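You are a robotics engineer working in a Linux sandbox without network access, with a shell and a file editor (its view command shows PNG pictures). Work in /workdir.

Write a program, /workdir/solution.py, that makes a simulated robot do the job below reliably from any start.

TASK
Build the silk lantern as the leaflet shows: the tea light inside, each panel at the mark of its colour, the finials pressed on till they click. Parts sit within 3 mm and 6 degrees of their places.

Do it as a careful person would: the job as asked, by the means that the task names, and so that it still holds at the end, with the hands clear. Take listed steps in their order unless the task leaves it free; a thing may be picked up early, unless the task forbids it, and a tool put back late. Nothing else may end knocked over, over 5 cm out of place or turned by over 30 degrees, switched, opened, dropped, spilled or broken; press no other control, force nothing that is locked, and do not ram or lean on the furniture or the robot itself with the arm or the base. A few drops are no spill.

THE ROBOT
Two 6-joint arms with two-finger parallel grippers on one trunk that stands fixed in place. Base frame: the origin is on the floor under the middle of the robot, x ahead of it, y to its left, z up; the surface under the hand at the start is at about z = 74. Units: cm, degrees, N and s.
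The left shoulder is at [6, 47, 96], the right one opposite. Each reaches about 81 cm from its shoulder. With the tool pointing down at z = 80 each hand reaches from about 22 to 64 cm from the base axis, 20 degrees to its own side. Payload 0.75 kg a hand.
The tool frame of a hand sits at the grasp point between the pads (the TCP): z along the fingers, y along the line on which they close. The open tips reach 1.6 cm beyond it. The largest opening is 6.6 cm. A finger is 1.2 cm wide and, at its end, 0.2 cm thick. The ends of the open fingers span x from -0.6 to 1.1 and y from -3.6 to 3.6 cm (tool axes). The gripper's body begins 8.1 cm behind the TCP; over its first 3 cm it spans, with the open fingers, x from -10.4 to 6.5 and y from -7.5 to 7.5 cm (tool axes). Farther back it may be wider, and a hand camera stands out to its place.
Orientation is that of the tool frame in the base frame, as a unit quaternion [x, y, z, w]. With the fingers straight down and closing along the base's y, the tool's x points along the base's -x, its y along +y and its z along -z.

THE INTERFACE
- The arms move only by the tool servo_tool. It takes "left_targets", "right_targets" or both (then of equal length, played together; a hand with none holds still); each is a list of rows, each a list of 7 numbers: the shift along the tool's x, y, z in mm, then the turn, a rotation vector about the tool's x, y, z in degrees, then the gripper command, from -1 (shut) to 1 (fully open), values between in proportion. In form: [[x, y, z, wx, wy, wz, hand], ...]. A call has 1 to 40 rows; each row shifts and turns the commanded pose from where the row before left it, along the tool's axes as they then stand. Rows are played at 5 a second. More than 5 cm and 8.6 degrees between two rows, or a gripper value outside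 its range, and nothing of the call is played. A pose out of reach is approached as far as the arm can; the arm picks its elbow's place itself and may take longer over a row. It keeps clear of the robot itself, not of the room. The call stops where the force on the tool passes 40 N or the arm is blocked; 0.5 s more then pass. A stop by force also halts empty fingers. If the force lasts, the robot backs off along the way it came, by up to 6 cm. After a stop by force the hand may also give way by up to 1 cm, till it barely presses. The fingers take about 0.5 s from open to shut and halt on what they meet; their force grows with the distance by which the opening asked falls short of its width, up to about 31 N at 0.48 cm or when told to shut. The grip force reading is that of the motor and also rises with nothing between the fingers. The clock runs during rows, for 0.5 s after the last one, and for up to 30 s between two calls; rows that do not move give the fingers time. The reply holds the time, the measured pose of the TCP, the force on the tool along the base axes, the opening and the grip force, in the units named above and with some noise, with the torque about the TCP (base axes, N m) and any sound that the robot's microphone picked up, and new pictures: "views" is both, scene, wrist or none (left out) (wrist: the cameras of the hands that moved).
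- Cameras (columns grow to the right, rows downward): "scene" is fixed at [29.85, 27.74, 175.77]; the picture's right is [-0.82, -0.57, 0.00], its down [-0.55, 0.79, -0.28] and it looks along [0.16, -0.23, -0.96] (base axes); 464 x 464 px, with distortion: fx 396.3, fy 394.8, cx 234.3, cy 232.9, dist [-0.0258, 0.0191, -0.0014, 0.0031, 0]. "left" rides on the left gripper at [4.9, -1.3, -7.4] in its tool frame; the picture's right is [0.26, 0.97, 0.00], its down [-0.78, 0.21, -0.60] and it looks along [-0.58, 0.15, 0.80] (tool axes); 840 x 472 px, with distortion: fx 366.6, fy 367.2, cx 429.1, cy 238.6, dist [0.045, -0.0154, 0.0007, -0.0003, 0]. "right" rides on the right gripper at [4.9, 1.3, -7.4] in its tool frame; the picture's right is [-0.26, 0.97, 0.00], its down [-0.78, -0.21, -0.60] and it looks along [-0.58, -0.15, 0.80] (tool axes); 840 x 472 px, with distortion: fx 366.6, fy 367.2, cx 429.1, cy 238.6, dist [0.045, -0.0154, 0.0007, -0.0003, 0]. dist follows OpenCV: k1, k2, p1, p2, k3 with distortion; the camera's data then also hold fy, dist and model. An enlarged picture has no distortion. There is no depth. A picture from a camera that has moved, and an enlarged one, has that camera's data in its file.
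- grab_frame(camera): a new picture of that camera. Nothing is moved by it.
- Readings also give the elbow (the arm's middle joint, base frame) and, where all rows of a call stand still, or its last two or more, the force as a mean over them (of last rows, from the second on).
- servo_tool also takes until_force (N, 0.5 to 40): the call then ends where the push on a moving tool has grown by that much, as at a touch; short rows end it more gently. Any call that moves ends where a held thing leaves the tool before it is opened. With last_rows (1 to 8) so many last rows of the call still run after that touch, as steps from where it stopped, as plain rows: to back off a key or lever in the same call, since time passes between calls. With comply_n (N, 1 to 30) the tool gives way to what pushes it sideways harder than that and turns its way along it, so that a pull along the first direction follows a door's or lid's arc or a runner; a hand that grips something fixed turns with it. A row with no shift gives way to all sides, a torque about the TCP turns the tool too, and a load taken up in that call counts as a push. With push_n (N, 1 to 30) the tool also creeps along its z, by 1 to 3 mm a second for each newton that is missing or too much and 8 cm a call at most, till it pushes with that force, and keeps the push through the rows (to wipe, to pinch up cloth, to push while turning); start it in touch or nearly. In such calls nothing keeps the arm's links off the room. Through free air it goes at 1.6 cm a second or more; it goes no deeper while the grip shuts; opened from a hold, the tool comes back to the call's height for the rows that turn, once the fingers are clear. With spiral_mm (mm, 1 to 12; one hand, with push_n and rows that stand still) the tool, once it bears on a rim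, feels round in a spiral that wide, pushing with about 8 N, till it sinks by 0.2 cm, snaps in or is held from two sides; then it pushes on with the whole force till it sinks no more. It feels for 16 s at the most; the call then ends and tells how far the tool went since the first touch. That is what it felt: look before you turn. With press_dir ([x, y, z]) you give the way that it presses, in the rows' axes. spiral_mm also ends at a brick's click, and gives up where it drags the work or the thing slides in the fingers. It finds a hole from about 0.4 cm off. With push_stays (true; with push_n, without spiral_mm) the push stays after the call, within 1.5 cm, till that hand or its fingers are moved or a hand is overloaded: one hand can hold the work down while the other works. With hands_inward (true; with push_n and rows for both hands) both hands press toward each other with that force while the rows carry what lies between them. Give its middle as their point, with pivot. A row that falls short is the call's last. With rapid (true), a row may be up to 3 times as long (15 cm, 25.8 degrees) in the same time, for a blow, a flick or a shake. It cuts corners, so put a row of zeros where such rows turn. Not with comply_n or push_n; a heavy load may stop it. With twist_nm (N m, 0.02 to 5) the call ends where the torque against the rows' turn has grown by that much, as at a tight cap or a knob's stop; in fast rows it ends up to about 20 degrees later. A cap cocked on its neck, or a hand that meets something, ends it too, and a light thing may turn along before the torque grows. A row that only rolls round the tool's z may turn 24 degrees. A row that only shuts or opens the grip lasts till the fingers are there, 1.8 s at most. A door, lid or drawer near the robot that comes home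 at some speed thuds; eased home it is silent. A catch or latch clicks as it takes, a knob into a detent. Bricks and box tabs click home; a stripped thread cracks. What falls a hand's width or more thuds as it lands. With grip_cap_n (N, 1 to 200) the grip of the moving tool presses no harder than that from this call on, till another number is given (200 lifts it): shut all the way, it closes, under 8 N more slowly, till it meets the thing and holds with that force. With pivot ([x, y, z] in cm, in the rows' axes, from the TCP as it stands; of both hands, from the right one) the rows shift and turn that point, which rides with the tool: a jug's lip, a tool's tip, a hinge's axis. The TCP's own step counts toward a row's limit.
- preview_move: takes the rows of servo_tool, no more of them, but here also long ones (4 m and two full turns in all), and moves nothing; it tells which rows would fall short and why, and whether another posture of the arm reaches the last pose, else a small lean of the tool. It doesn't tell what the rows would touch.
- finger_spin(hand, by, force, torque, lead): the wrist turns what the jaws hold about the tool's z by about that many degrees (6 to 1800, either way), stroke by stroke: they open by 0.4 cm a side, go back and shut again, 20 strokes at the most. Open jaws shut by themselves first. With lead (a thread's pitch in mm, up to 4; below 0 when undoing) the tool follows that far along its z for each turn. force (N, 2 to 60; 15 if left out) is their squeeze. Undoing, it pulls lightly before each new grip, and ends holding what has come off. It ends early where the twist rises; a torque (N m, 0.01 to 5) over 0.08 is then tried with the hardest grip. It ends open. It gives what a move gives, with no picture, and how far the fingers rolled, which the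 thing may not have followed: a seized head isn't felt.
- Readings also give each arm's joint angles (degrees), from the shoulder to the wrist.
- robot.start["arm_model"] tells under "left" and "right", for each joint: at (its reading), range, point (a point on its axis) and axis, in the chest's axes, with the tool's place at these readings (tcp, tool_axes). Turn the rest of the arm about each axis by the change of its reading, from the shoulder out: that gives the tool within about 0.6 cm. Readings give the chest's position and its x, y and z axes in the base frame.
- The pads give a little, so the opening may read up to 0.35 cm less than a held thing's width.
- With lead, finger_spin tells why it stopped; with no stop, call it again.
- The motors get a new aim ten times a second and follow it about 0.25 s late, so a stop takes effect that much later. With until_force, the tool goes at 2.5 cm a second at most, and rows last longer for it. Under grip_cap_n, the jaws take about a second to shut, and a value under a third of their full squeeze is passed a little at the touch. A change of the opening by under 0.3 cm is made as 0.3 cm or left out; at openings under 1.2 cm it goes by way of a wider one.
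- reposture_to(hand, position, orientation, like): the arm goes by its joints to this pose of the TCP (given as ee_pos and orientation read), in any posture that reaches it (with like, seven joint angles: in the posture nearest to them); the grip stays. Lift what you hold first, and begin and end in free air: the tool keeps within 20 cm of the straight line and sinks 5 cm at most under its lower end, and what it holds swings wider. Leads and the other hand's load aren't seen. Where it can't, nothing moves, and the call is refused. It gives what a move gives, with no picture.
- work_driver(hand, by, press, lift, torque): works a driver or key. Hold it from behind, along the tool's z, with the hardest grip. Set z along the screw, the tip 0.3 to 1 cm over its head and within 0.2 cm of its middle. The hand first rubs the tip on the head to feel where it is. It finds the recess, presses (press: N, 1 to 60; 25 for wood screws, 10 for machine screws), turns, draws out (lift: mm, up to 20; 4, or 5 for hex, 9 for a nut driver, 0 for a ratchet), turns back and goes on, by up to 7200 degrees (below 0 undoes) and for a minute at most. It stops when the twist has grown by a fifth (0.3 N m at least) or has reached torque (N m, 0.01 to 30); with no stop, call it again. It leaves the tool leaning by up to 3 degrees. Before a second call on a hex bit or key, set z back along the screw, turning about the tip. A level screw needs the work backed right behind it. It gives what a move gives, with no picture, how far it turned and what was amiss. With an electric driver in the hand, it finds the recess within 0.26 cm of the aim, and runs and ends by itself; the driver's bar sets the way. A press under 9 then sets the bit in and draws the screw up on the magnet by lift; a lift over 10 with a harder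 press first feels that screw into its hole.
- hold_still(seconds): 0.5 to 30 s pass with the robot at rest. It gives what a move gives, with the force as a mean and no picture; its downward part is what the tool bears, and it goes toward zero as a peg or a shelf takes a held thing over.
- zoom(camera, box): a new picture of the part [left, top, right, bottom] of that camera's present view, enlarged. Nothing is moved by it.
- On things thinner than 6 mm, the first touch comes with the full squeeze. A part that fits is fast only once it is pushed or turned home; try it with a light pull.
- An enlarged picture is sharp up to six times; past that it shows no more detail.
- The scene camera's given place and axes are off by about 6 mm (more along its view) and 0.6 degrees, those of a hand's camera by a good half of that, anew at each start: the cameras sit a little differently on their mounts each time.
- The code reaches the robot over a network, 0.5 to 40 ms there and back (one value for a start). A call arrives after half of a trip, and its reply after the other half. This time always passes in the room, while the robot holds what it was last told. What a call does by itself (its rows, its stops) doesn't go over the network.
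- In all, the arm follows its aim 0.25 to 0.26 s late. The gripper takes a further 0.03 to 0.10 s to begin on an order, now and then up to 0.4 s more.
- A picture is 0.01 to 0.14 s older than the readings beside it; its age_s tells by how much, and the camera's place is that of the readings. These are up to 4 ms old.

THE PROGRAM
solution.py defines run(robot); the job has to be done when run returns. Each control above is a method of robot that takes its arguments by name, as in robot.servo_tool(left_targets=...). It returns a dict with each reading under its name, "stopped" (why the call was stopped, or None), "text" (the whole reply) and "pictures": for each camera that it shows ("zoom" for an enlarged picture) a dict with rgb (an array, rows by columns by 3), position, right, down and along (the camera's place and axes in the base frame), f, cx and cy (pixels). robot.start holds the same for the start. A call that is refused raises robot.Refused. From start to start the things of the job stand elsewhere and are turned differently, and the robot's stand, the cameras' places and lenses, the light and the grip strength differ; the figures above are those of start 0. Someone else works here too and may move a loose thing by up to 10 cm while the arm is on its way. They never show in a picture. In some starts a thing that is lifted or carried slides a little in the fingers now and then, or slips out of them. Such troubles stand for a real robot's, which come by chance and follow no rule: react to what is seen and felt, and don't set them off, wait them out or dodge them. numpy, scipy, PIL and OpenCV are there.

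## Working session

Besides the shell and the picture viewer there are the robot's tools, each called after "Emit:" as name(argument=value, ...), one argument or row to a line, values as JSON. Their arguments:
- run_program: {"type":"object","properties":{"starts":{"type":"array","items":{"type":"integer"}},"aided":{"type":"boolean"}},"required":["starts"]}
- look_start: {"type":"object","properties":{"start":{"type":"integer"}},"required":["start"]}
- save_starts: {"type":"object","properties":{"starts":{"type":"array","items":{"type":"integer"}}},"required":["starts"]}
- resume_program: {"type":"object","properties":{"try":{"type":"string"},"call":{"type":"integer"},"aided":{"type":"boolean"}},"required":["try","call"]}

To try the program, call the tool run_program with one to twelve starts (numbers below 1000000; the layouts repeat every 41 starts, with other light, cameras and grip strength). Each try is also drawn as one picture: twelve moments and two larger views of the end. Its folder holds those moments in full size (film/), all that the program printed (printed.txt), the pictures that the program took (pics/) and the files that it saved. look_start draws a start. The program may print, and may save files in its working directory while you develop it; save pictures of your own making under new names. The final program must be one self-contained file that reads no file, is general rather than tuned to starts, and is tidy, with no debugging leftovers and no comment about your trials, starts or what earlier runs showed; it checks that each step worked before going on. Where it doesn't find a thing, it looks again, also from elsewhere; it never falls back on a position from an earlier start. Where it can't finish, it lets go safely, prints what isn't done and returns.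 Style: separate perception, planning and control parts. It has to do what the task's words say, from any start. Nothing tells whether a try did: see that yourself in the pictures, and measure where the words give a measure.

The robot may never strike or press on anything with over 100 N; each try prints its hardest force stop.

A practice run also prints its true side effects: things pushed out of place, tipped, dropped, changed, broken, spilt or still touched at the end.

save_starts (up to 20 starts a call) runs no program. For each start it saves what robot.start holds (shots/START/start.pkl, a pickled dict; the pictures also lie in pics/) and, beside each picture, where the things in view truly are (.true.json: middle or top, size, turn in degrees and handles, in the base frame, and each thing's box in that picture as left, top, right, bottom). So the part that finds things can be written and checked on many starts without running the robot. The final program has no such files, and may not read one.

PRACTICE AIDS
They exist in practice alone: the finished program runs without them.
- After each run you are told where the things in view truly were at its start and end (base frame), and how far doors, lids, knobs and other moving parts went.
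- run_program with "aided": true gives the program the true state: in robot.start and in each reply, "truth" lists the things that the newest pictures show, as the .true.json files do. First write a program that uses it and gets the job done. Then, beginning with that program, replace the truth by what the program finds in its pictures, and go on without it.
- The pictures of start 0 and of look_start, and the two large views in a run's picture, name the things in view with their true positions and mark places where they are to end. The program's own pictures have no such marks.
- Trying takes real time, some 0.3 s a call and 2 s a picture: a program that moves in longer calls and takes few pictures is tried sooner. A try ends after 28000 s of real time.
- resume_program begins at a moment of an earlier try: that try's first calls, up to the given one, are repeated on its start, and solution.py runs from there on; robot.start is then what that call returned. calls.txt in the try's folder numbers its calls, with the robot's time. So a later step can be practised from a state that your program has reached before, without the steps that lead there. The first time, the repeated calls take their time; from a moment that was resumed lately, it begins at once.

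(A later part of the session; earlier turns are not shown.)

```bash
cd /workdir && cat src/h_task.py
```

```text
# =============================================================================
# Task
# =============================================================================

class Builder:
    """Does the job. What is to be done next always follows from what is known of the scene."""

    def __init__(self, robot):
        self.scene = Scene(robot.start)
        self.eyes = Eyes(self.scene)
        self.planner = Planner(self.scene, self.eyes)
        self.arms = {limb: Arm(robot, self.scene, limb) for limb in self.scene.limbs.values()}
        self.views, self.watched_from, self.parked, self.sited, self.rack_moves = [], [], set(), {}, 0
        for limb, arm in self.arms.items():
            self.eyes.view(limb, robot.start["pictures"][limb.name])
        for arm in self.arms.values():
            arm.synchronise()

    def note(self, *words):
        pass

    # ---- Moving and looking ---------------------------------------------------------------------

    def other(self, limb):
        return next(each for each in self.arms if each is not limb)

    def apart(self, limb, goal):
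        """Whether the other hand is well off to its own side of a pose."""
        return (goal - self.other(limb).tool.pose())[1, 3] * limb.kinematics.side > 22

    def go(self, limb, goal, watched=False):
        """Takes a hand to a pose by a clear way, once the other hand is aside."""
        other = self.other(limb)
        if not (watched or self.apart(limb, goal)):
            self.park(other)
        self.parked.discard(limb)
        self.arms[limb].travel(self.planner.route(limb, goal, limb.gap))

    def park(self, limb):
        if limb not in self.parked:
            aside = pose_of((30, 44 * limb.kinematics.side, 102), DOWN)
            self.arms[limb].travel(self.planner.route(limb, aside, limb.gap))
            self.parked.add(limb)

    def snap(self, limb):
        self.views = [*self.views[-11:], self.eyes.view(limb, self.arms[limb].picture())]
        return self.views[-1]

    def look(self, limbs, *things):
        """Refines the poses of things from new pictures; one that is not there is forgotten."""
        views = [self.snap(limb) for limb in limbs]
        verdicts = [[self.eyes.track(view, thing) for thing in things] for view in views]
        for thing, seen in zip(things, zip(*verdicts)):
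            if False in seen and self.scene.holder(thing) and self.eyes.regain(thing, views):
                self.note("REGAINED", np.round([score for score, _ in self.eyes.trials[1]]), inverse(thing.local)[:3, 3], thing.local[:3, 2])
                raise Trouble(f"the {thing.name} has moved in the fingers")
            if False in seen and True not in seen and not thing.settled:
                if self.scene.holder(thing):
                    thing.misses += 1
                    raise Trouble(f"the {thing.name} is not to be made out in the fingers")
                thing.forget()
                self.views = views
                raise Trouble(f"the {thing.name} is not where it was")

    def look_at(self, limb, points, weights):
        """Takes a picture of the weighted points from a new side, and tells how well each was seen."""
        tool = self.planner.viewpoint(limb, points, weights, self.views)[0]
        self.arms[limb].grip(Gripper.OPEN)
        with suppress(Trouble):
            self.go(limb, tool)
        self.snap(limb)
        return self.planner.sight(limb, tool[None], points)[0]

    def search(self, things, rounds):
        """Looks around until all of these things are found, or for so many rounds."""
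        points = table_grid(2., TABLE + 3).reshape(-1, 3)
        prior = np.exp(-((points[:, 0] - 46) / 22) ** 4 - ((points[:, 1] + 2) / 44) ** 4)
        unseen, hunches = np.ones(len(points)), []
        for attempt in range(rounds):
            missing = [thing for thing in things if not thing.known]
            if not missing:
                break
            interest = prior * (1 - .9 * self.eyes.bare_table()[::4, ::4].ravel())
            for hunch in hunches:
                interest += 10 * np.exp(-(norm((points - hunch)[:, :2], axis=1) / 2.5) ** 2) / np.sqrt(unseen + .01)
            for place in [thing.last_seen for thing in missing if thing.last_seen is not None]:
                interest += 10 * np.exp(-(norm((points - place)[:, :2], axis=1) / (8 + 3 * attempt)) ** 2)
            limbs = sorted(self.scene.free_limbs(), key=lambda limb: limb in self.parked)
            for limb in limbs:
                own = interest / (1 + np.exp(-(points[:, 1] * limb.kinematics.side + 6) / 4))
                if len(limbs) == 1 or own @ unseen > .3 * interest @ unseen:
                    for _ in range(4 if len(missing) > 8 else 2):
                        unseen *= 1 - .65 * self.look_at(limb, points, own * unseen)
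            hunches = []
            for shape in dict.fromkeys(thing.shape for thing in missing):
                hunches += self.eyes.find([thing for thing in missing if thing.shape is shape], self.views)
            self.note("search", attempt, [thing.name for thing in things if not thing.known], np.round(hunches))

    def study(self, thing):
        """Finds a small part anew from near by, since from afar it is not plain how it lies."""
        centre, views = thing.centre(), []
        limb = min(self.scene.free_limbs(), key=lambda limb: norm(limb.kinematics.shoulder - centre))
        thing.forget()
        eyes = [centre + 50 * EZ]
        for _ in range(3):
            stand = self.planner.outlook(limb, centre + .8 * np.eye(3), eyes, (17, 20, 24, 29), (45, 58, 71))
            if stand is not None:
                eyes.append((stand @ limb.camera.local)[:3, 3])
                self.arms[limb].grip(Gripper.OPEN)
                with suppress(Trouble):
                    self.go(limb, stand)
                    views.append(self.snap(limb))
        self.eyes.find([thing], views or self.views, thorough=True)
        thing.studied = thing.known
        self.note("STUDY", thing.name, centre, thing.known, thing.centre(), tilt_of(thing.pose()) / DEG, [(round(float(t.score), 2), round(tilt_of(t.pose) / DEG)) for t in self.eyes.trials[1][:5]], [(t["centre"], t["tilt"]) for t in truth_of(thing.name) if norm(t["centre"][:2] - centre[:2]) < 3][:1])

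    # ---- Taking and letting go ------------------------------------------------------------------

    @contextmanager
    def closing_in(self, thing, limb, hold, opening):
        """Brings a hand to a pose at a thing, looking on the way. If the block fails, the hand draws back."""
        arm, planned = self.arms[limb], thing.pose() @ hold
        self.planner.shun(planned)
        arm.grip(opening)
        self.go(limb, backed(planned, HOVER))
        try:
            for rise in (2., .7):
                self.look([limb], thing)
                drift = step_between(planned, thing.pose() @ hold)
                self.note("drift", drift[:3].round(2), (drift[3:] / DEG).round(1))
                if norm(drift[:3]) > 1.2 or norm(drift[3:]) > 12 * DEG:
                    raise Trouble(f"the {thing.name} lies otherwise than it seemed")
                if not arm.glide(limb.above(thing.pose() @ hold, rise), carry_on=rise < 1):
                    raise Trouble("the hand met something")
            arm.reach(thing.pose() @ hold)
            yield
        except Trouble:
            arm.grip(opening)
            arm.glide(backed(planned, HOVER))
            raise
        self.planner.setbacks.pop()

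    def seize(self, thing, leg):
        limb, handling = leg.limb, HANDLING[thing.kind]
        with self.closing_in(thing, limb, leg.variant @ leg.grasp, handling.opening):
            self.arms[limb].grip(0, grip_cap_n=handling.squeeze)
            self.note("gap", limb.gap)
            if not -.5 < limb.gap - handling.width < .35:
                thing.loosen(thing.slack)
                raise Trouble(f"the fingers missed the {thing.name}")

    def let_go(self, limb, opening):
        arm = self.arms[limb]
        arm.grip(opening)
        arm.glide(backed(limb.tool.pose(), HOVER), speed=6)
        self.views = []

    def take(self, thing, leg):
        """Lifts a part clear of where it lies. The fingers square it up as they shut."""
        limb, lift = leg.limb, self.planner.lift(thing)
        self.seize(thing, leg)
        thing.origin, thing.misses = thing.origin if thing.parent else thing.pose(), 0
        local = inverse(limb.tool.pose()) @ thing.pose() @ leg.variant
        pads = pose_of(Gripper.PADS)
        squared = inverse(leg.grasp)
        error = step_between(pads, local @ inverse(squared) @ pads)
        self.note("held", np.r_[error[:3] * 10, error[3:] / DEG].round(1))
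        local = nudged(pads, error * (1, 0, 1, 0, 1, 0)) @ inverse(pads) @ squared
        self.eyes.hold(thing, limb.tool, local, (.1, .03, .1), (1, 2, 1))
        self.views = []
        self.arms[limb].glide(raised(limb.tool.pose(), lift + .5), speed=3)
        self.check_hold(thing, limb)

    def check_hold(self, thing, limb):
        if limb.gap < max(HANDLING[thing.kind].width - .5, .1):
            thing.forget()
            self.views = []
            raise Trouble(f"the {thing.name} has slipped out of the fingers")

    def drag(self, thing, leg, moves):
        """Takes hold of a thing and draws it over the table, with the other hand out of the way."""
        limb, arm = leg.limb, self.arms[leg.limb]
        self.park(self.other(limb))
        self.seize(thing, leg)
        end, tools = moves[-1] @ limb.tool.pose(), raised(moves[[0, *range(len(moves)), -1]] @ limb.tool.pose(), .3)
        path = limb.joints_for(np.array([between(a, b, part) for a, b in zip(tools, tools[1:]) for part in (.5, 1)]))
        if not np.isnan(path).any() and arm.follow(path):
            arm.glide(end)

    def slide_base(self, leg, moves):
        base, limb = self.scene.base, leg.limb
        self.drag(base, leg, moves)
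        offset = (leg.target - limb.tool.pose())[:3, 3] * (1, 1, 0)
        base.put(None, leg.target, doubt((.5, .5, .02), (.1, .1, 8), offset), base.slack)
        self.let_go(limb, Gripper.OPEN)
        self.look([limb], base)
        self.note("slid", step_between(leg.target, base.pose()))

    def move_rack(self, handle, leg, moves):
        panels = self.planner.racked()[0]
        self.rack_moves += 1
        self.note("DRAW", handle.name, moves[-1][:3, 3])
        self.drag(handle, leg, moves)
        for panel in panels:
            panel.local = moves[-1] @ panel.local
            panel.loosen(panel.slack)
        self.let_go(leg.limb, HANDLING["panel"].opening)
        self.look([leg.limb], *panels)

    def site_base(self, kind):
        """Slides the base to where the arms reach it well in this step, unless it stands there already."""
        base = self.scene.base
        if kind not in self.sited or norm(step_between(self.sited[kind], base.pose()) * (1, 1, 1, 10, 10, 10)) > 2.5:
            jobs = [(thing, seat, 1 if thing.kind == kind else .5) for things in self.to_do()
                    for thing, seat in zip(things, self.seats(things)) if thing.known]
            for _ in range(2):
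                plan = self.planner.sliding(jobs)
                if not plan:
                    break
                self.note("slide", plan[0].limb.name, plan[0].target[:2, 3], yaw_of(plan[0].target) / DEG, plan[0].cost)
                self.slide_base(*plan)
            self.sited = {kind: base.pose()}

    def set_down(self, thing, leg):
        """Puts a held part on the table. One that is not to be made out in the fingers goes by touch alone."""
        limb, arm = leg.limb, self.arms[leg.limb]
        self.go(limb, limb.above(leg.target @ inverse(thing.local), APPROACH))
        self.check_hold(thing, limb)
        if thing.misses < 3:
            self.look([limb], thing)
        arm.hover(thing, leg.target, APPROACH, .8)
        arm.reach(raised(leg.target, .1) @ inverse(thing.local))
        arm.stroke((thing.pose() - leg.target)[2, 3] + .3)
        thing.put(None, nudged(leg.target, step_between(leg.target, thing.pose()) * (1, 1, 0, 0, 0, 1)),
                  doubt((.2, .2, .1), (.2, .2, 3)), doubt((.4, .4, .1), (.2, .2, 5)))
        thing.studied = leg.target[2, 2] > .99
        self.let_go(limb, HANDLING[thing.kind].opening)
        if thing.misses > 2 or .1 < abs(leg.target[2, 2]) < .99:
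            thing.forget()

    def put_back(self, limb):
        """Puts what a hand holds on the table, as upright as the hold allows, or a panel back in the rack."""
        for lean in (0, 0, 15, 15, 30, 45):
            with suppress(Trouble):
                for thing in self.scene.held(limb):
                    places = [thing.origin] if thing.kind == "panel" else self.planner.stops(thing, lean)
                    self.set_down(thing, self.planner.carrying(thing, places))

    # ---- Putting in -----------------------------------------------------------------------------

    def neighbours(self, thing, seat):
        """The posts between which a panel goes, or the frame onto which a finial goes."""
        near = {"panel": self.scene.posts, "finial": [self.scene.frame]}.get(thing.kind, ())
        return [each for each in near if self.scene.is_seated(each) and norm((each.local - seat)[:2, 3]) < 8]

    def mouth(self, thing, seat):
        """The pose at which a part first meets the lantern."""
        pose, posts = raised(self.scene.base.pose() @ seat, HANDLING[thing.kind].entry), self.neighbours(thing, seat)
        if len(posts) < 2:
            return pose
        grooves = [carry(inverse(pose) @ post.pose(), [carry(quarter, (.9, 0, POST_HEIGHT * (post.pose()[2, 2] > 0)))
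                                                       for quarter in QUARTERS]) for post in posts]
        a, b = (points[norm(points, axis=1).argmin()] for points in grooves)
        return pose @ flat_pose(*(a + b)[:2] / 2, 0, np.arctan((a - b)[1] / (a - b)[0]))

    def watch(self, thing, limbs, seat):
        """Measures a held part against its seat."""
        self.check_hold(thing, limbs[-1])
        self.look(limbs, self.scene.base, *self.neighbours(thing, seat), thing)

    def jostle(self, thing, seat):
        """After a touch, the lantern and the part in the fingers may lie a little otherwise."""
        self.scene.base.loosen(doubt((.08, .08, 0), (0, 0, .5)))
        for neighbour in self.neighbours(thing, seat):
            neighbour.loosen(.05 * neighbour.slack)
        thing.loosen(.05 * thing.slack)

    def post_watch(self, thing, limb, seat):
        """Sets the free hand where its camera sees a part go in from a new side, if that can be done."""
        watcher, mouth = self.other(limb), self.mouth(thing, seat)
        tools = [raised(mouth, height) @ inverse(thing.local) for height in (0, 5, -HANDLING[thing.kind].entry)]
        rim = thing.shape.point[thing.shape.point[:, 2] < 2.5]
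        stand = None if thing.kind == "light" else self.planner.outlook(
            watcher, carry(raised(mouth, 1.), rim[::len(rim) // 20]),
            [(tools[0] @ limb.camera.local)[:3, 3], *self.watched_from[-3:]],
            (19, 24, 30), (25, 38, 50), [(Gripper.boxes(limb.gap), tool) for tool in tools])
        if stand is None:
            self.park(watcher)
            return []
        self.note("watch", stand[:3, 3], stand[:3, 2])
        self.watched_from.append((stand @ watcher.camera.local)[:3, 3])
        if norm(stand - watcher.tool.pose()) > 1e-6:
            self.arms[watcher].grip(Gripper.OPEN)
            self.go(watcher, stand)
        return [watcher]

    def line_up(self, thing, limbs, seat):
        """Brings a held part to just over its mouth, looking before each approach. Tells the height that is left."""
        arm = self.arms[limbs[-1]]
        for restarts in range(8):
            arm.hover(thing, self.mouth(thing, seat), *[APPROACH] * bool(restarts), 1.3)
            self.watch(thing, limbs, seat)
            height = arm.home_in(thing, self.mouth(thing, seat), HANDLING[thing.kind].play, restarts)
            if height is not None:
                return height
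        raise Trouble("the hand does not settle")

    def thread(self, thing, limbs, seat, by_feel):
        """One attempt to start a held part on its rods, in its grooves or in its recess."""
        arm, handling = self.arms[limbs[-1]], HANDLING[thing.kind]
        left = self.line_up(thing, limbs, seat)
        mouth, free = self.mouth(thing, seat), arm.limb.force[2]
        for depth in (left + .15, .2, .2, .2, .2):
            arm.stroke(depth)
            error, resisted = step_between(mouth, thing.pose()), arm.limb.force[2] > free + 4.5
            self.note("thread", np.r_[error[:3] * 10, error[3:] / DEG].round(1), arm.limb.force, free)
            if resisted or error[2] < -.28:
                break
        self.jostle(thing, seat)
        depth = min(.9, handling.entry - .1)
        if error[2] < (-.38 if resisted else -.28):
            arm.stroke(max(depth + error[2], .05))
        elif by_feel:
            arm.feel_around()
            self.jostle(thing, seat)
        else:
            return False
        self.watch(thing, limbs, seat)
        error = step_between(self.mouth(thing, seat), thing.pose())
        self.note("entered", np.r_[error[:3] * 10, error[3:] / DEG].round(1), arm.limb.force)
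        upright = norm(error[3:5]) < max(3 * DEG, .27 / thing.shape.radius)
        return error[2] < -.55 * depth and norm(error[:2]) < .3 and upright

    def lower(self, thing, limbs, seat):
        """Lowers a started part to where it can be let go, and tells whether it has got there."""
        arm, short = self.arms[limbs[-1]], self.planner.release_height(thing, self.scene.base.pose() @ seat)
        self.note("short", short)
        for _ in range(3):
            goal = raised(self.mouth(thing, seat), short - HANDLING[thing.kind].entry)
            height = (thing.pose() - goal)[2, 3]
            for k, rest in enumerate(np.linspace(height, .5, 1 + int((height + .5) / 1.8))[1:]):
                arm.glide(raised(goal, rest) @ inverse(thing.local), speed=3, carry_on=k > 0, until_force=25)
                error = step_between(raised(goal, rest), thing.pose())
                self.note("down", np.r_[error[:3] * 10, error[3:] / DEG].round(1), arm.limb.force)
                if error[2] > .8:
                    break
            free = arm.limb.force[2]
            for _ in range(6):
                height = (thing.pose() - goal)[2, 3]
                if height < -.15 or arm.limb.force[2] > free + 6:
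                    break
                arm.stroke(np.clip(height, .2, .5))
            self.jostle(thing, seat)
            self.watch(thing, limbs, seat)
            error = step_between(self.scene.base.pose() @ seat, thing.pose())
            self.note("lowered", np.r_[error[:3] * 10, error[3:] / DEG].round(1), arm.limb.force)
            if error[2] < short + (.55 if thing.kind == "finial" else .2):
                return True
            arm.ease_off()
        return False

    def insert(self, thing, limbs, seat, by_feel):
        """One attempt to bring a held part onto its seat. If it fails, the part is lifted clear again."""
        arm, seated = self.arms[limbs[-1]], False
        self.scene.clicked = False
        try:
            seated = self.thread(thing, limbs, seat, by_feel) and self.lower(thing, limbs, seat)
            if seated and thing.kind == "finial":
                arm.press(22, 16)
            elif seated:
                arm.ease_off()
        except Trouble:
            thing.loosen(.2 * thing.slack)
            if not self.scene.clicked:
                raise
        finally:
            if not (seated or self.scene.clicked):
                depth = (self.mouth(thing, seat) - thing.pose())[2, 3]
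                arm.glide(raised(arm.limb.tool.pose(), depth + APPROACH), speed=3)
        return seated or self.scene.clicked

    def put_in(self, thing, limb, seat):
        """Takes a held part to its seat and lets go of it there."""
        handling = HANDLING[thing.kind]
        self.planner.shun(self.scene.base.pose() @ seat @ inverse(thing.local))
        for _ in range(3):
            limbs = [*self.post_watch(thing, limb, seat), limb]
            for height in dict.fromkeys(np.round((self.planner.headroom(thing) - handling.entry, APPROACH), 1)):
                self.go(limb, limb.above(self.mouth(thing, seat) @ inverse(thing.local), height), watched=True)
                self.watch(thing, limbs, seat)
            if any(self.insert(thing, limbs, seat, attempt > 0 and thing.kind != "panel") for attempt in range(3)):
                break
        else:
            raise Trouble(f"the {thing.name} does not go in")
        self.planner.setbacks.pop()
        self.watched_from = []
        thing.insertions += 1
        self.jostle(thing, seat)
        self.eyes.seat(thing, seat)
        self.let_go(limb, handling.opening)
        thing.clicked, thing.settled = self.scene.clicked, self.scene.clicked or thing.insertions > 2
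        self.look(limbs, self.scene.base, *self.neighbours(thing, seat), thing)
        self.note("RESULT", self.scene.clicked, thing.name, np.array(self.scene.offset(thing, seat)) / (.1, .1, DEG), [(t["centre"], t["yaw"], t["tilt"]) for t in truth_of(thing.name) if norm(t["centre"][:2] - thing.centre()[:2]) < 3][:1])

    def press_home(self, finial):
        """Presses on the top of a finial with the shut finger tips till it clicks."""
        limb, hold = self.planner.pressing(finial)
        arm = self.arms[limb]
        self.scene.clicked = False
        finial.presses += 1
        try:
            with self.closing_in(finial, limb, hold, 0):
                arm.press(22 + 2 * finial.presses, 30)
                self.jostle(finial, finial.local)
                self.note("PRESSED", self.scene.clicked, limb.name, tilt_of(hold) / DEG)
                if not self.scene.clicked:
                    raise Trouble("the finial has not clicked")
            self.let_go(limb, 0)
        finally:
            finial.clicked, finial.settled = self.scene.clicked, self.scene.clicked or finial.settled

    # ---- The leaflet ----------------------------------------------------------------------------

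    def regroup(self):
        """Gets ready to slide the base to another place. A panel stays in the hand, as it may jam in the rack."""
        self.sited = {}
        self.planner.bad_sites.append(self.scene.base.pose())
        for thing in filter(self.scene.holder, self.scene.things):
            if thing.kind != "panel":
                self.put_back(self.scene.holder(thing))
        self.inspect()

    def advance(self, things, seat):
        """Carries one of several like parts to a seat, or to a stop on the way there."""
        scene, plans = self.scene, []
        for thing in [thing for thing in things if thing.parent] or things:
            with suppress(Trouble):
                plans.append((self.planner.carrying(thing, [scene.base.pose() @ seat]), thing))
        if not plans:
            self.regroup()
            raise Trouble(f"no way to bring a {things[0].name} to its place")
        leg, thing = min(plans, key=lambda plan: plan[0].cost)
        self.note("PLAN", thing.name, thing.centre(), leg.limb.name, "tilt", np.arcsin(leg.grasp[0, 2]) / -DEG, leg.grasp[:3, 3], leg.goal, leg.cost)
        if not scene.holder(thing):
            self.take(thing, leg)
            leg = self.planner.carrying(thing, [scene.base.pose() @ seat])
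        if leg.goal is None:
            self.set_down(thing, leg)
        else:
            self.put_in(thing, leg.limb, inverse(scene.base.pose()) @ leg.target)

    def to_do(self):
        """The parts that are not in place, step by step as the leaflet names them."""
        loose = [thing for thing in self.scene.things if not self.scene.is_seated(thing)
                 or thing.kind == "finial" and not thing.clicked and thing.presses < 3]
        return [step for kind in STEPS[1:] if (step := [thing for thing in loose if thing.kind == kind])]

    def seats(self, things):
        """The seats for some like parts: a panel's is at its mark, and of the others the farthest come first."""
        scene, kind = self.scene, things[0].kind
        if kind != "panel":
            return sorted(scene.free_seats(kind), key=lambda seat: -(scene.base.pose() @ seat)[:2, 3] @ (1, 1))
        colours = self.eyes.mark_colours()
        return [SEATS[kind][colours.index(panel.name.split()[0])] for panel in things if colours]

    def step(self, things):
        """Does the next bit of a step of the leaflet."""
        scene, kind = self.scene, things[0].kind
        for thing in scene.things:
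            thing.settled |= STEPS.index(thing.kind) < STEPS.index(kind) and scene.is_seated(thing)
        holding = [thing for thing in things if scene.holder(thing)]
        for thing in holding:
            self.check_hold(thing, scene.holder(thing))
            if thing.misses > 2 and kind != "panel":
                return self.put_back(scene.holder(thing))
        self.search([scene.base] + ([] if holding else things), 4)
        if kind == "finial" and scene.base.known and not holding and any(map(scene.is_seated, things)):
            return self.press_home(next(filter(scene.is_seated, things)))
        things = [thing for thing in things if thing.known and not scene.is_seated(thing)]
        if not (scene.base.known and things):
            raise Trouble(f"the {kind if scene.base.known else 'base'} is not to be found")
        if kind == "panel":
            racked, _, drawn = self.planner.racked()
            things = [panel for panel in things if panel.parent][:1] or [racked[-1 if drawn > 2 else 0]]
        if not self.seats(things):
            self.inspect()
            raise Trouble("the colours of the marks are in doubt")
        drawing = not holding and self.rack_moves < 6 and self.planner.drawing()
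        if drawing and kind == "panel":
            return self.move_rack(*drawing)
        self.site_base(kind)
        for thing in things:
            if thing.shape.round and not thing.studied and not holding:
                return self.study(thing)
        return self.advance(things, self.seats(things)[0])

    def inspect(self):
        """Looks the lantern over from both sides."""
        scene = self.scene
        points = carry(scene.base.pose(), [seat[:3, 3] for kind in ("panel", "finial") for seat in SEATS[kind]])
        for limb in self.scene.free_limbs():
            self.look_at(limb, points, np.ones(len(points)))
            for thing in (scene.base, *filter(scene.is_seated, scene.things)):
                self.eyes.track(self.views[-1], thing)

    def build(self):
        """Works till all is in place or too much has gone wrong."""
        scene, troubles = self.scene, 0
        with suppress(Trouble):
            self.search([scene.base, scene.frame, *scene.panels.values(), scene.light, *scene.posts, *scene.finials], 4)
        for _ in range(90):
            self.note("CHECKPOINT")
            if not self.to_do() or troubles > 14:
                break
            before = sum(map(len, self.to_do()))
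            try:
                self.step(self.to_do()[0])
                if not self.to_do():
                    self.inspect()
            except (Trouble, np.linalg.LinAlgError) as trouble:
                print(f"Trouble: {trouble}")
                self.note("TROUBLE", trouble)
                troubles += 1
            if sum(map(len, self.to_do())) < before:
                troubles, self.planner.bad_sites = 0, []

    def empty_hand(self, limb):
        """Puts back what a hand holds. If need be it is lowered where it is."""
        self.put_back(limb)
        for thing in self.scene.held(limb):
            height = carry(thing.pose(), thing.shape.point)[:, 2].min() - TABLE
            self.arms[limb].glide(raised(limb.tool.pose(), -height), speed=2, until_force=12)
            thing.forget()
            self.let_go(limb, HANDLING[thing.kind].opening)

    def finish(self):
        """Lets go of what is still held, takes the hands away and tells what is not done."""
        for action, limb in itertools.product((self.empty_hand, self.park), self.arms):
            with suppress(Trouble):
                action(limb)
        left = [f"{thing.name} ({'no click heard' if self.scene.is_seated(thing) else 'not in place'})"
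                for thing in self.scene.things if thing is not self.scene.base
                and not (self.scene.is_seated(thing) and (thing.clicked or thing.kind != "finial"))]
        print("Not done: " + ", ".join(left) if left else "The lantern is built.")


def run(robot):
    builder = Builder(robot)
    try:
        builder.build()
    except Exception as error:
        print(f"Giving up: {error!r}")
    builder.finish()
```

```bash
cd /workdir && cat src/e_eyes.py
```

```text
def lying(height, radius, tip=90):
    """The pose of a turned or square part on its side, its middle over the origin."""
    return pose_of(EZ * radius) @ spin(EY, tip * DEG) @ pose_of(-EZ * height / 2)


# The ways in which a thing may rest on the table or on a board: the pose, the doubt in its height
# and in its tilt, and a handicap for the unusual ones.
Rest = namedtuple("Rest", "pose height tilt odds", defaults=(0,))
FLAT, SEATED = Rest(np.eye(4), .02, .1), Rest(np.eye(4), .3, 1.5)
ON_RAILS = Rest(pose_of(EZ * (BOARD_THICK + RAIL_HEIGHT)), .2, 1)
RAISED = pose_of(EZ * BOARD_THICK / 2)
RESTS = {"base": [FLAT],
         "light": [Rest(RAISED, .5, 14), Rest(RAISED @ lying(1.9, 1.9), .5, 10, -.06)],
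         "post": [Rest(RAISED, .4, .1), Rest(RAISED @ lying(POST_HEIGHT, 1.1), .5, 5, -.04)],
         "panel": [Rest(pose_of(EZ * BOARD_THICK), .05, 2)],
         "frame": [ON_RAILS, Rest(RAISED, .5, 4, -.04)],
         "finial": [Rest(RAISED, .4, .1), Rest(RAISED @ lying(2.1, .9), .4, 4, -.03),
                    Rest(RAISED @ lying(2.1, 1.2, 125), .3, 12, -.06)]}
Trial = namedtuple("Trial", "score pose rest fits")
CONFIRMED = {"panel": .68}
WORK_AREA = np.array([(18, -58), (72, 58)])


def resting(pose, rest):
    """The pose of a thing that rests in that way at the same place."""
    return flat_pose(*pose[:2, 3], TABLE, yaw_of(pose)) @ rest.pose


def flat_poses(cloud, z):
    """Poses from rows of x, y and yaw."""
    poses = np.tile(np.eye(4), (len(cloud), 1, 1))
    poses[:, :3, :3] = Rotation.from_rotvec(np.outer(cloud[:, 2], EZ)).as_matrix()
    poses[:, :2, 3], poses[:, 2, 3] = cloud[:, :2], z
    return poses


def table_grid(spacing, z=TABLE):
    axes = [np.arange(low, high, spacing) for low, high in WORK_AREA.T]
    return np.stack(np.meshgrid(*axes, [z], indexing="ij"), axis=-1)[:, :, 0]


class Eyes:
    """Turns pictures into knowledge of the scene."""

    CELL = .5

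    def __init__(self, scene):
        self.scene, self.rng = scene, np.random.default_rng(0)
        self.lenses, self.table_views = {}, []
        self.marks = np.zeros((4, len(COLOURS)))

    def view(self, limb, picture):
        """Prepares a picture; the open fingers in the first one tell how the camera is mounted."""
        view, scene, first = View(picture), self.scene, self.lenses.get(limb.name)
        view.limb, view.joints, view.confirms = limb, limb.joints, set()
        if not first:
            fitter = Fitter(view, Gripper.shape(limb.gap))
            fit = fitter.locate(*scene.expect(limb.camera, limb.fingers), self.rng)
            if fit and fit.matched > .7:
                scene.absorb(limb.camera, limb.fingers, fit)
            self.lenses[limb.name] = view
        tool = inverse(limb.camera.local)
        for side in (1, -1):
            for sections in (Gripper.FINGER, Gripper.KNUCKLE):
                view.cover(carry(tool, Gripper.corners(sections, limb.gap, side)))
        fingers = [(.8, side * (limb.gap / 2 + .3), z) for side in (1, -1) for z in (0, -1, -2)]
        view.balance(first and first.reference, view.project(carry(tool, fingers)))
        self.table_views.append((limb, limb.joints, np.packbits(view.pixels_of("table"), axis=1)))
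        return view

    @contextmanager
    def back_to(self, view):
        """Within this block the arm is taken to stand as it did for the picture."""
        now = view.limb.joints
        view.limb.assume(view.joints)
        yield
        view.limb.assume(now)

    def fitter(self, view, thing):
        back = inverse(view.limb.camera.pose())
        return Fitter(view, thing.shape, [(boxes, back @ pose)
                                          for boxes, pose in self.scene.solids(but=(thing, view.limb))])

    def measure(self, view, thing, movers=()):
        """The fit of a thing near its expected pose; False if it is not there, None if that cannot be told.

        The movers are the things that may have shifted, and the thing with them.
        """
        scene, camera, fitter = self.scene, view.limb.camera, self.fitter(view, thing)
        prior, spread = scene.expect(camera, thing)
        seen, leeway = fitter.samples(prior)[2].sum(), scene.leeway(camera, thing, movers)
        ample = seen > 25 + 16 * thing.shape.radius
        if not ample and (seen < 50 or not movers):
            return None
        fit = fitter.locate(prior, spread + .02 * leeway, self.rng)
        if ample and movers and (not fit or fit.matched < .7 or scene.surprise(camera, thing, fit) > 16):
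            wide = fitter.locate(prior, spread + leeway, self.rng)
            if wide and (not fit or wide.matched > fit.matched + .03 + 15 / seen):
                fit = wide
        self.note(view, thing, fitter, fit)
        if not fit or fit.matched + min(fitter.likeness(fit.pose[None], True)[0][0] - .5, 0) / 2 < .5:
            return False if ample else None
        surprise = scene.surprise(camera, thing, fit)
        if movers and surprise > 16:
            # A jump is believed only if the edges lie clearly better there than part of the way.
            pose = between(prior, fit.pose, 3 / surprise ** .5)
            cautious = fitter.refine(pose, pose, np.zeros((6, 6)))
            if cautious and cautious.matched > fit.matched - .03 - 15 / seen:
                fit = fit._replace(pose=pose, pull=0 * fit.pull)
            elif ample:
                for mover in movers:
                    mover.loosen(mover.slack)
            else:
                return None
        if ample:
            view.confirms.add(thing)
        return fit

    def note(self, view, thing, fitter, fit):
        pass

    def track(self, view, thing):
        """Refines a known thing's pose. False if it is not there, None if the view cannot tell."""
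        base = self.scene.base
        fit = self.measure(view, thing, [thing] + [base] * (thing.parent is base and base not in view.confirms))
        if fit:
            self.accept(view, thing, fit)
        return fit and True

    def hold_guesses(self, thing, views):
        """Poses in the tool frame to which a held part may have turned, going by its colours."""
        pads, free = pose_of(Gripper.PADS), thing.shape.round
        sizes = np.array([.7, .2 * free, .5, .5 * free, .5, .5 * free])
        cloud, fitters = self.rng.normal(size=(3000, 6)), [self.fitter(view, thing) for view in views]
        for jitter, most in ((.3, 40), (.15, 40), (0, 12)):
            holds = np.array([nudged(pads, step * sizes) for step in cloud]) @ inverse(pads) @ thing.local
            scores = -.02 * norm(cloud, axis=1)
            for fitter in fitters:
                score, shown = fitter.likeness(inverse(fitter.view.limb.camera.pose()) @ thing.parent.pose() @ holds)
                scores += (score - .3) * shown
            order = np.argsort(-scores)
            order = order[distinct(cloud[order] * sizes * (1, 1, 1, 4, 4, 4), .7, most)]
            cloud = np.repeat(cloud[order], 30, axis=0)
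            cloud += self.rng.normal(size=cloud.shape) * jitter
        return holds[order]

    def regain(self, thing, views):
        """Looks for a part that may have moved far in the fingers. True if it is now taken to be held otherwise."""
        scene, free, trials = self.scene, thing.shape.round, []
        shift, angle = np.array([.25, .03 + .2 * free, .25]), np.array([2 + 6 * free, 6, 2 + 6 * free])
        for hold in (None, *self.hold_guesses(thing, views)):
            with scene.supposing():
                score = 60 * (hold is None)
                if hold is not None:
                    self.hold(thing, thing.parent, hold, shift, angle)
                for view in views:
                    if fit := self.measure(view, thing):
                        scene.absorb(view.limb.camera, thing, fit)
                        score += fit.seen * max(fit.matched - .55, 0)
                trials.append((score, thing.local))
        best = np.argmax([score for score, _ in trials])
        self.trials = thing, trials  # dev
        if best:
            self.hold(thing, thing.parent, trials[best][1], shift / 2, angle / 2)
        return best > 0

    def accept(self, view, thing, fit):
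        self.scene.absorb(view.limb.camera, thing, fit)
        if thing is self.scene.base:
            self.read_marks(view, fit.pose)
        elif thing is self.scene.frame and not thing.parent:
            quarter = self.rails_under(view, fit.pose)
            if quarter is not None:
                self.scene.rails = [resting(thing.pose() @ quarter, ON_RAILS)]

    def read_marks(self, view, base):
        """Counts the colours of the marks on the base, whose pose in the view is given."""
        fitter = self.fitter(view, self.scene.base)
        for votes, quarter in zip(self.marks, QUARTERS):
            points = carry(base @ quarter, [(6.45, y, PLATE_TOP + .03) for y in np.linspace(-1.4, 1.4, 5)])
            pixels = view.project(points[fitter.in_sight(points, base)])
            votes += [view.material(colour, pixels).sum() for colour in COLOURS]

    def rails_under(self, view, frame):
        """The turn at which rails are seen under the top frame, whose pose in the view is given, or None."""
        fitter = Fitter(view, RAILS, [(self.scene.frame.shape.boxes, frame)])
        fits = [fitter.refine(frame @ quarter, frame @ quarter, doubt(.05, .3)) for quarter in QUARTERS[:2]]
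        scores = [fit.matched for fit in fits if fit and fit.seen > 100]
        return QUARTERS[np.argmax(scores)] if len(scores) == 2 and max(scores) > .75 and min(scores) < .55 else None

    def mark_colours(self):
        """The colour on each side of the base, or None while that is in doubt."""
        orders = sorted(itertools.permutations(range(4)), key=lambda order: -self.marks[range(4), order].sum())
        lead = self.marks[range(4), orders[0]].sum() - self.marks[range(4), orders[1]].sum()
        return [COLOURS[k] for k in orders[0]] if lead > 3 else None

    def guesses(self, view, thing, rest, most):
        """A few poses of a thing at rest at which its colours agree with the picture."""
        fitter, shape, rng, count = self.fitter(view, thing), thing.shape, self.rng, 3000
        eye, anchor = view.limb.camera.pose(), shape.material[0]
        rows, columns = np.nonzero(view.pixels_of(anchor))
        if len(rows) < 5:
            return []
        chosen = rng.integers(len(rows), size=count)
        rays = view.rays(np.c_[columns[chosen], rows[chosen]]) @ eye[:3, :3].T
        spots = carry(rest.pose, shape.spot[rng.choice(np.flatnonzero(shape.material == anchor), count)])
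        yaws = rng.uniform(0, 2 * np.pi, count)
        hits = eye[:3, 3] + rays * ((TABLE + spots[:, 2] - eye[2, 3]) / np.minimum(rays[:, 2], -.3))[:, None]
        cloud = np.c_[(hits - Rotation.from_rotvec(np.outer(yaws, EZ)).apply(spots))[:, :2], yaws]
        sizes = max(1, shape.radius / 7) * np.array([1, 1, 1 / (norm(spots[:, :2], axis=1).max() + .3)])
        for jitter, children in ((.5, 25), (.25, 25), (.1, 3), (0, 0)):
            cloud = cloud[np.all((cloud[:, :2] > WORK_AREA[0]) & (cloud[:, :2] < WORK_AREA[1]), axis=1)]
            if not len(cloud):
                return []
            poses = flat_poses(cloud, TABLE) @ rest.pose
            scores, shown = fitter.likeness(inverse(eye) @ poses, exact=not children)
            scores *= np.minimum(shown / .75, 1)
            order = np.argsort(-scores)[:1500]
            leaders = cloud[order[distinct(cloud[order, :2], .6, 50)]]
            if children:
                brood = np.repeat(leaders, children, axis=0)
                cloud = np.vstack([leaders, brood + rng.normal(size=brood.shape) * jitter * sizes])
        order = order[scores[order] > .55]
        return poses[order[distinct(cloud[order, :2], 1.8, most)]]

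    def guesses_by_parts(self, views):
        """Guesses for the base from the frame or the panels on it, which hide most of it."""
        parts = [part for part in self.scene.things if part.known and part.parent is self.scene.base]
        parts = [part for part in parts if part.kind == "frame"] or [part for part in parts if part.kind == "panel"]
        for part, view in itertools.product(parts, views):
            with self.back_to(view):
                poses = self.guesses(view, part, Rest(part.local, 0, 0), 2)
            for pose in (pose @ inverse(part.local) for pose in poses):
                yield np.mean([self.agreement(each, pose @ each.local, views) for each in parts]), pose, FLAT, view

    def lay(self, thing, pose, rest):
        """Enters a thing at a guessed pose."""
        if rest is SEATED:
            return self.seat(thing, inverse(self.scene.base.pose()) @ pose)
        turning = 3 + 20 / thing.shape.radius
        offset = pose[:3, 3] - carry(pose, thing.shape.middle)
        thing.put(None, pose, doubt((.6, .6, rest.height), (rest.tilt, rest.tilt, turning), offset),
                  doubt((.4, .4, rest.height / 2), (rest.tilt / 2, rest.tilt / 2, turning / 2), offset))

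    def seat(self, thing, seat):
        """Enters a part as sitting on the base."""
        thing.seat = seat
        thing.put(self.scene.base, seat, doubt((.05, .05, .08), (.4, .4, 1.5)), doubt((.1, .1, .4), (1.5, 1.5, 3)))

    @staticmethod
    def hold(thing, tool, local, shift, angle):
        """Enters a part as held, its place at the pads being known to so many cm and degrees."""
        offset = local[:3, 3] - Gripper.PADS
        thing.put(tool, local, doubt(shift, angle, offset), doubt((.3, .03, .4), (2, 8, 2), offset))

    def agreement(self, thing, pose, views):
        """How far the colours in all pictures bear out a guess; negative if they tell against it."""
        centre, radius = pose_of(carry(pose, thing.shape.middle)), thing.shape.radius
        cloud = self.rng.normal(size=(80, 3)) * (.35, .35, .3 / radius) * max(1, radius / 6)
        poses, total, weight = centre @ flat_poses(cloud, 0) @ inverse(centre) @ pose, 0, 1
        for view in views:
            with self.back_to(view):
                fitter, seen = self.fitter(view, thing), inverse(view.limb.camera.pose()) @ poses
            scores, shown = fitter.likeness(seen)
            (score,), (shown,) = fitter.likeness(seen[[np.argmax(scores * np.minimum(shown, .75))]], exact=True)
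            total, weight = total + shown ** 2 * (score - .45), weight + shown ** 2
        return total / weight

    def examine(self, thing, pose, rest, views, agreement):
        """Tries a guess: it scores by how well the outline matches in two views, and by its colours."""
        fits, misses = [], 0
        with self.scene.supposing():
            self.lay(thing, pose, rest)
            for view in views:
                with self.back_to(view):
                    fit = self.measure(view, thing)
                    if fit and fit.matched > .55 and self.scene.surprise(view.limb.camera, thing, fit) < 25:
                        self.scene.absorb(view.limb.camera, thing, fit)
                        fits.append((view, fit))
                    elif fit is not None:
                        misses += 1
                if len(fits) > 2 or misses > 2 * len(fits):
                    break
            pose = thing.pose()
        return Trial((sum(sorted(fit.matched for _, fit in fits)[-2:]) + agreement) / 2, pose, rest, fits)

    def sweep(self, thing, near, views):
        """Tries all directions in which a thing may lie on its side near a pose."""
        centre = carry(near, thing.shape.middle)
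        agreement = self.agreement(thing, near, views)
        views = sorted(views, key=lambda view: norm(view.limb.camera_at(view.joints)[:3, 3] - centre))
        spots = [flat_pose(*centre[:2], TABLE, yaw * DEG) for yaw in range(0, 360, 30)]
        return [self.examine(thing, spot @ rest.pose, rest, views, agreement + rest.odds)
                for rest in RESTS[thing.kind][1:] for spot in spots]

    def find(self, things, views, thorough=False):
        """Looks all over some pictures for things of one shape whose poses are unknown.

        The places of promising guesses that could not be confirmed are returned.
        """
        thing, guesses, trials = things[0], [], []
        for rest, view in itertools.product(RESTS[thing.kind], views):
            with self.back_to(view):
                poses = self.guesses(view, thing, rest, len(things) + 1)
            guesses += [(self.agreement(thing, pose, views) + rest.odds, pose, rest, view) for pose in poses
                        if not self.is_taken(thing, pose)]
        if thing.kind in SEATS and self.scene.base.known:
            poses = [self.scene.base.pose() @ seat for seat in self.scene.free_seats(thing.kind)]
            guesses += [(self.agreement(thing, pose, views), pose, SEATED, views[-1]) for pose in poses]
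        if thing is self.scene.base and thing.last_seen is not None:
            guesses += [(.3, thing.pose(), FLAT, views[-1]), *self.guesses_by_parts(views[-8:])]
        for agreement, guess, rest, view in sorted(guesses, key=lambda entry: -entry[0]):
            centre = carry(guess, thing.shape.middle)
            nearby = [trial.score for trial in trials if trial.rest is rest
                      and norm(centre - carry(trial.pose, thing.shape.middle)) < 1.5]
            covered = len(nearby) > 2 or max(nearby, default=0) >= .9
            if agreement > .05 and len(trials) < 3 + 5 * len(things) and not covered:
                own_first = sorted(views, key=lambda other: other is not view)
                trials.append(self.examine(thing, guess, rest, own_first, agreement))
        best = max(trials, key=lambda trial: trial.score, default=None)
        if thorough and best and best.score < 1:
            trials += self.sweep(thing, best.pose, views)
        trials.sort(key=lambda trial: -trial.score)
        self.trials = thing, trials  # dev
        for trial in trials:
            thing = next((each for each in things if not each.known), None)
            if thing and trial.score > CONFIRMED.get(thing.kind, .8) and (
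                    trial.rest is SEATED or not self.is_taken(thing, trial.pose)):
                self.adopt(thing, trial)
        missing = [each for each in things if not each.known]
        return [carry(trial.pose, missing[0].shape.middle) for trial in trials
                if missing and not self.is_taken(missing[0], trial.pose)][:len(missing) + 1]

    def adopt(self, thing, trial):
        """Enters a thing that was found. The base is turned so that its marks are where they were."""
        if thing is self.scene.frame and any(self.rails_under(view, fit.pose) is not None for view, fit in trial.fits):
            trial = trial._replace(pose=resting(trial.pose, ON_RAILS), rest=ON_RAILS)
        self.lay(thing, trial.pose, trial.rest)
        marks, self.marks = self.marks, np.zeros_like(self.marks)
        for view, fit in trial.fits:
            if fit.matched > .72 * max(each.matched for _, each in trial.fits):
                with self.back_to(view):
                    self.accept(view, thing, fit)
        quarters = np.argmax([np.sum(np.roll(self.marks, -k, axis=0) * marks) for k in range(4)])
        thing.local = thing.local @ QUARTERS[quarters]
        self.marks = marks + np.roll(self.marks, -quarters, axis=0)

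    def is_taken(self, thing, pose):
        """Whether the middle of a thing at that pose would lie within another thing."""
        centre = carry(pose, thing.shape.middle)
        return any(np.all(np.abs(carry(inverse(other.pose()), centre) - other.shape.middle)
                          < np.abs(other.shape.point - other.shape.middle).max(axis=0) + (.6, .6, 1.2))
                   for other in self.scene.known())

    def read_cells(self, cells, points):
        index = np.round((points[..., :2] - WORK_AREA[0]) / self.CELL).astype(int).clip(0, np.array(cells.shape) - 1)
        return cells[index[..., 0], index[..., 1]]

    def bare_table(self):
        """The cells of the work area in which the bare table top was seen."""
        cells = table_grid(self.CELL)
        bare = np.zeros(cells.shape[:2], np.uint8)
        for limb, joints, packed in self.table_views:
            lens, table = self.lenses[limb.name], np.unpackbits(packed, axis=1)
            points = carry(inverse(limb.camera_at(joints)), cells)
            pixels = lens.project(points)
            inside = np.all((pixels > 0) & (pixels < (lens.width, lens.height)), axis=-1) & (points[..., 2] > 1)
            bare |= inside & (lens.read(table, pixels) > 0)
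        return bare
```

```bash
cd /workdir && cat src/g_control.py; grep -n NOSLOPE= solution.py
```

```text
# =============================================================================
# Control
# =============================================================================

class Arm:
    """Moves one arm. Each joint is commanded ahead of its goal by what its friction holds back."""

    # How far the command leads each joint while that moves down and while it moves up.
    LEADS = np.array([[-.18, -2.3, -.6, -.07, -.27, -.1], [.18, 0, .3, .07, .2, .1]]) * DEG
    WAIST_SLACK = .06 * DEG

    def __init__(self, robot, scene, limb):
        self.robot, self.scene, self.limb = robot, scene, limb
        self.leads, self.senses = self.LEADS.copy(), np.zeros(6, int)
        self.opening, self.command = Gripper.OPEN, limb.joints
        self.adrift = False

    def call(self, control, **arguments):
        try:
            reply = control(**arguments)
        except self.robot.Refused as refusal:
            raise Trouble(f"a move was refused: {refusal}") from None
        self.scene.read(reply)
        return reply

    def synchronise(self):
        """Makes the robot's commanded pose a known one. Close to the robot's body that has to wait."""
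        kinematics, self.command, self.adrift = self.limb.kinematics, self.limb.joints, True
        pose = kinematics.tool(self.command)
        with suppress(Trouble):
            self.call(self.robot.reposture_to, hand=self.limb.name, position=pose[:3, 3].tolist(),
                      orientation=Rotation.from_matrix(pose[:3, :3]).as_quat().tolist(),
                      like=kinematics.to_readings(self.command).tolist())
            self.adrift = False

    def lead(self, joints):
        lead = self.leads[self.senses, range(6)]
        reach = norm(self.limb.kinematics.wrist(self.limb.kinematics.tool(joints))[:2])
        lead[1] -= (reach - 50) * (.045, .015)[self.senses[1]] * DEG
        return lead

    def play(self, commands, **options):
        """Sends joint commands as rows. The reply to the last call is returned."""
        kinematics, steps = self.limb.kinematics, []
        for before, after in zip([self.command, *commands], commands):
            size = np.abs(step_between(kinematics.tool(before), kinematics.tool(after)))
            count = 1 + int(max(norm(size[:3]) / 4.7, norm(size[3:]) / (8.2 * DEG)))
            steps += list(np.linspace(before, after, count + 1)[1:])
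        for first in range(0, len(steps), 40):
            batch = steps[first:first + 40]
            poses = [kinematics.tool(joints) for joints in (self.command, *batch)]
            moves = [inverse(before) @ after for before, after in zip(poses, poses[1:])]
            rows = [np.r_[10 * move[:3, 3], rotvec(move[:3, :3]) / DEG, 2 * self.opening / Gripper.OPEN - 1]
                    for move in moves]
            targets = {self.limb.name + "_targets": np.round(rows, 7).tolist()}
            reply = self.call(self.robot.servo_tool, **targets, **options)
            self.command = batch[-1]
            if (reply["stopped"] or any("out of reach" in name for name in reply)
                    or np.abs(self.command - self.limb.joints).max() > 15 * DEG):
                self.synchronise()
                return {**reply, "stopped": reply["stopped"] or "fell short"}
        return reply

    def follow(self, path, carry_on=False, **options):
        """Takes the joints along a path, one posture a row. False if the move was stopped.

        To carry on is to keep the present lead in every joint that does not turn back.
        """
        before = turning_points = self.limb.joints
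        commands, bias = [], carry_on * (self.command - before - self.lead(before))
        for joints in path:
            ahead = (joints - turning_points) * (2 * self.senses - 1)
            reverse = ahead < -.05 * DEG
            self.senses = np.where(reverse, 1 - self.senses, self.senses)
            turning_points = np.where(reverse | (ahead > 0), joints, turning_points)
            bias = np.where(reverse, 0, bias)
            commands.append(joints + self.lead(joints) + bias)
        if self.play(commands, **options)["stopped"]:
            return False
        error = self.command - self.limb.joints - self.lead(self.limb.joints)
        if np.abs(error - bias).max() > 1.2 * DEG:  # dev
            self.note("LAG", error / DEG, bias / DEG, self.limb.force)
        if np.abs(error - bias).max() > 3.5 * DEG:
            self.synchronise()
            return False
        moved = (self.limb.joints - before) * (2 * self.senses - 1) > .15 * DEG
        error = .6 * np.clip(error, -.6 * DEG, .6 * DEG) * moved
        self.leads[self.senses, range(6)] += error
        self.leads[1 - self.senses, range(6)] += error / 2
        return True

    @staticmethod
    def eased(seconds):
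        """The parts of a move that are done after each row, with a soft start and end."""
        count = max(1, int(np.ceil(5 * seconds)))
        times = np.arange(1, count + 1) / count
        return (times + 3 * times * times * (3 - 2 * times)) / 4

    def travel(self, postures, speed=13.):
        """Goes through joint postures, pausing at each of them."""
        path, here = [], self.limb.joints
        for posture in postures:
            step = step_between(self.limb.tool_at(here), self.limb.tool_at(posture))
            seconds = .4 + max(norm(step[:3]) / speed, np.abs(posture - here).max() / (30 * DEG))
            path += [here + part * (posture - here) for part in self.eased(seconds)] + [posture]
            here = posture
        if not self.follow(path):
            raise Trouble("the arm met something on its way")
        if self.adrift:
            self.synchronise()

    def glide(self, goal, speed=4., **options):
        """Moves the tool in a straight line. False if the move was stopped."""
        start = self.limb.tool.pose()
        step = step_between(start, goal)
        parts = self.eased(.2 + (norm(step[:3]) + 10 * norm(step[3:])) / speed)
        path = self.limb.joints_for(np.array([nudged(start, part * step) for part in parts]))
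        if np.isnan(path).any():
            raise Trouble("out of reach")
        return self.follow(path, **options)

    def shift(self, shift, rows=1, **options):
        """Shifts the command without turning it."""
        kinematics = self.limb.kinematics
        start = kinematics.tool(self.command)
        path = kinematics.solve(np.array([shifted(start, shift * (k + 1) / rows) for k in range(rows)]))
        if np.isnan(path).any():
            raise Trouble("out of reach")
        return not self.play(path, **options)["stopped"]

    def hover(self, node, goal, *heights):
        """Takes what rides with the tool through some heights over a pose."""
        tool = goal @ inverse(node.pose()) @ self.limb.tool.pose()
        for k, height in enumerate(heights):
            if not self.glide(self.limb.above(tool, height), carry_on=k > 0):
                raise Trouble("the hand met something")

    def home_in(self, node, goal, tolerance, restarts):
        """Lowers what rides with the tool to just over a pose, by small shifts that close the gap.

        The elbow's friction turns a shift outward into a drop inward, so the way leads inward only.
        The height that is left is returned, or None if the approach has to begin anew.
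        """
        limb, lowest, wasted, unloaded = self.limb, np.inf, 0, 0
        for count in range(30):
            outward, sideways, reach = limb.bearings()
            error = step_between(node.pose(), goal)
            out, side, height = error[:3] @ outward, error[:3] @ sideways, -error[2]
            allowed = tolerance * (1 + restarts / 4 + max(count + 8 * restarts - 25, 0) / 40)
            aligned = np.hypot(out, side) < allowed
            self.note("home", np.r_[out * 10, side * 10, height * 10, error[3:] / DEG].round(1), limb.force)
            if aligned and -.1 < height < .22:
                return height
            if height < lowest - .05:
                lowest, wasted, unloaded = height, 0, limb.force[2]
            if wasted > (.7 if limb.force[2] > unloaded + 2.5 else 1.3):
                raise Trouble("the part has met something")
            give = .7 * max((limb.kinematics.wrist(limb.tool.pose())[2]) / reach, 0)
            if height < .08 or out > .8 * allowed + give * (height - .15) or norm(error[3:]) > (1 + restarts / 3) * DEG:
                break
            descent = np.clip(height - (.12 if aligned else .35) + 2 * min(out, 0), 0, .25)
            slack = max(self.WAIST_SLACK - np.sign(side) * (self.command - limb.joints)[0], 0) * reach
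            self.shift(outward * np.clip(.7 * out, -.12, give * descent) - EZ * descent
                       + sideways * (.8 * side + np.sign(side) * slack * (abs(side) > allowed / 2)))
            wasted += descent
        return None

    def reach(self, goal):
        """Lowers the tool from just over a pose onto it, or till it touches; it need not hit the pose exactly."""
        least = np.inf
        for _ in range(6):
            error, least = step_between(self.limb.tool.pose(), goal)[:3], min(least, self.limb.force[2])
            self.note("reach", (error * 10).round(1), self.limb.force)
            if error[2] > -.08 or self.limb.force[2] > max(least + 6, 9):
                return
            outward = self.limb.bearings()[0]
            error -= outward * (max(error @ outward, 0) + .3 * min(error @ outward, 0))
            if not self.shift(error * (.8, .8, .8 if error[2] > -.3 else .55), 2):
                raise Trouble("the hand met something")

    def stroke(self, depth, speed=1., **options):
        """Moves the command straight down, and tells how far the tool has followed."""
        start = self.limb.tool.pose()
        self.shift(-EZ * depth, 1 + int(abs(depth) / speed * 5), **options)
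        return (start - self.limb.tool.pose())[2, 3]

    def feel_around(self):
        """Feels in a small spiral for where the held part goes down, under a light push."""
        down = -self.limb.kinematics.tool(self.command)[2, :3]
        if not self.play([self.command] * 3, push_n=8, spiral_mm=5, press_dir=down.tolist())["stopped"]:
            self.synchronise()

    def press(self, force, steps):
        """Pushes down till a click is heard, and eases off again.

        Only a straight push snaps a part home, and the joints' friction adds a push to the side.
        So the hand rocks inward and outward as far as the part gives.
        """
        start, sense, rocked = self.limb.tool.pose(), -1, 0
        outward, sideways, _ = self.limb.bearings()
        for _ in range(steps):
            drift = (self.limb.tool.pose() - start)[:3, 3]
            self.note("press", np.r_[drift @ outward, drift @ sideways, drift[2], rocked] * 10, np.r_[self.limb.force @ outward, self.limb.force @ sideways, self.limb.force[2]], self.scene.clicked)
            if self.scene.clicked or norm(drift) > .8:
                break
            if sense * (drift @ outward + .04) > .08 or sense * rocked > 1.5 or -sense * self.limb.force @ outward > 17:
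                sense = -sense
            rocked += .2 * sense
            down = np.clip((force - self.limb.force[2]) / 10, -.2, .3)
            if not self.shift(.2 * sense * outward - .6 * (drift @ sideways) * sideways - down * EZ, 2):
                break
        self.ease_off()

    def ease_off(self):
        self.glide(self.limb.tool.pose())

    def note(self, *words):
        pass

    def grip(self, opening, **options):
        self.opening = opening
        self.play([self.command] * 2, **options)

    def picture(self):
        return self.play([self.command], views="wrist")["pictures"][self.limb.name]
2772:NOSLOPE=1
```

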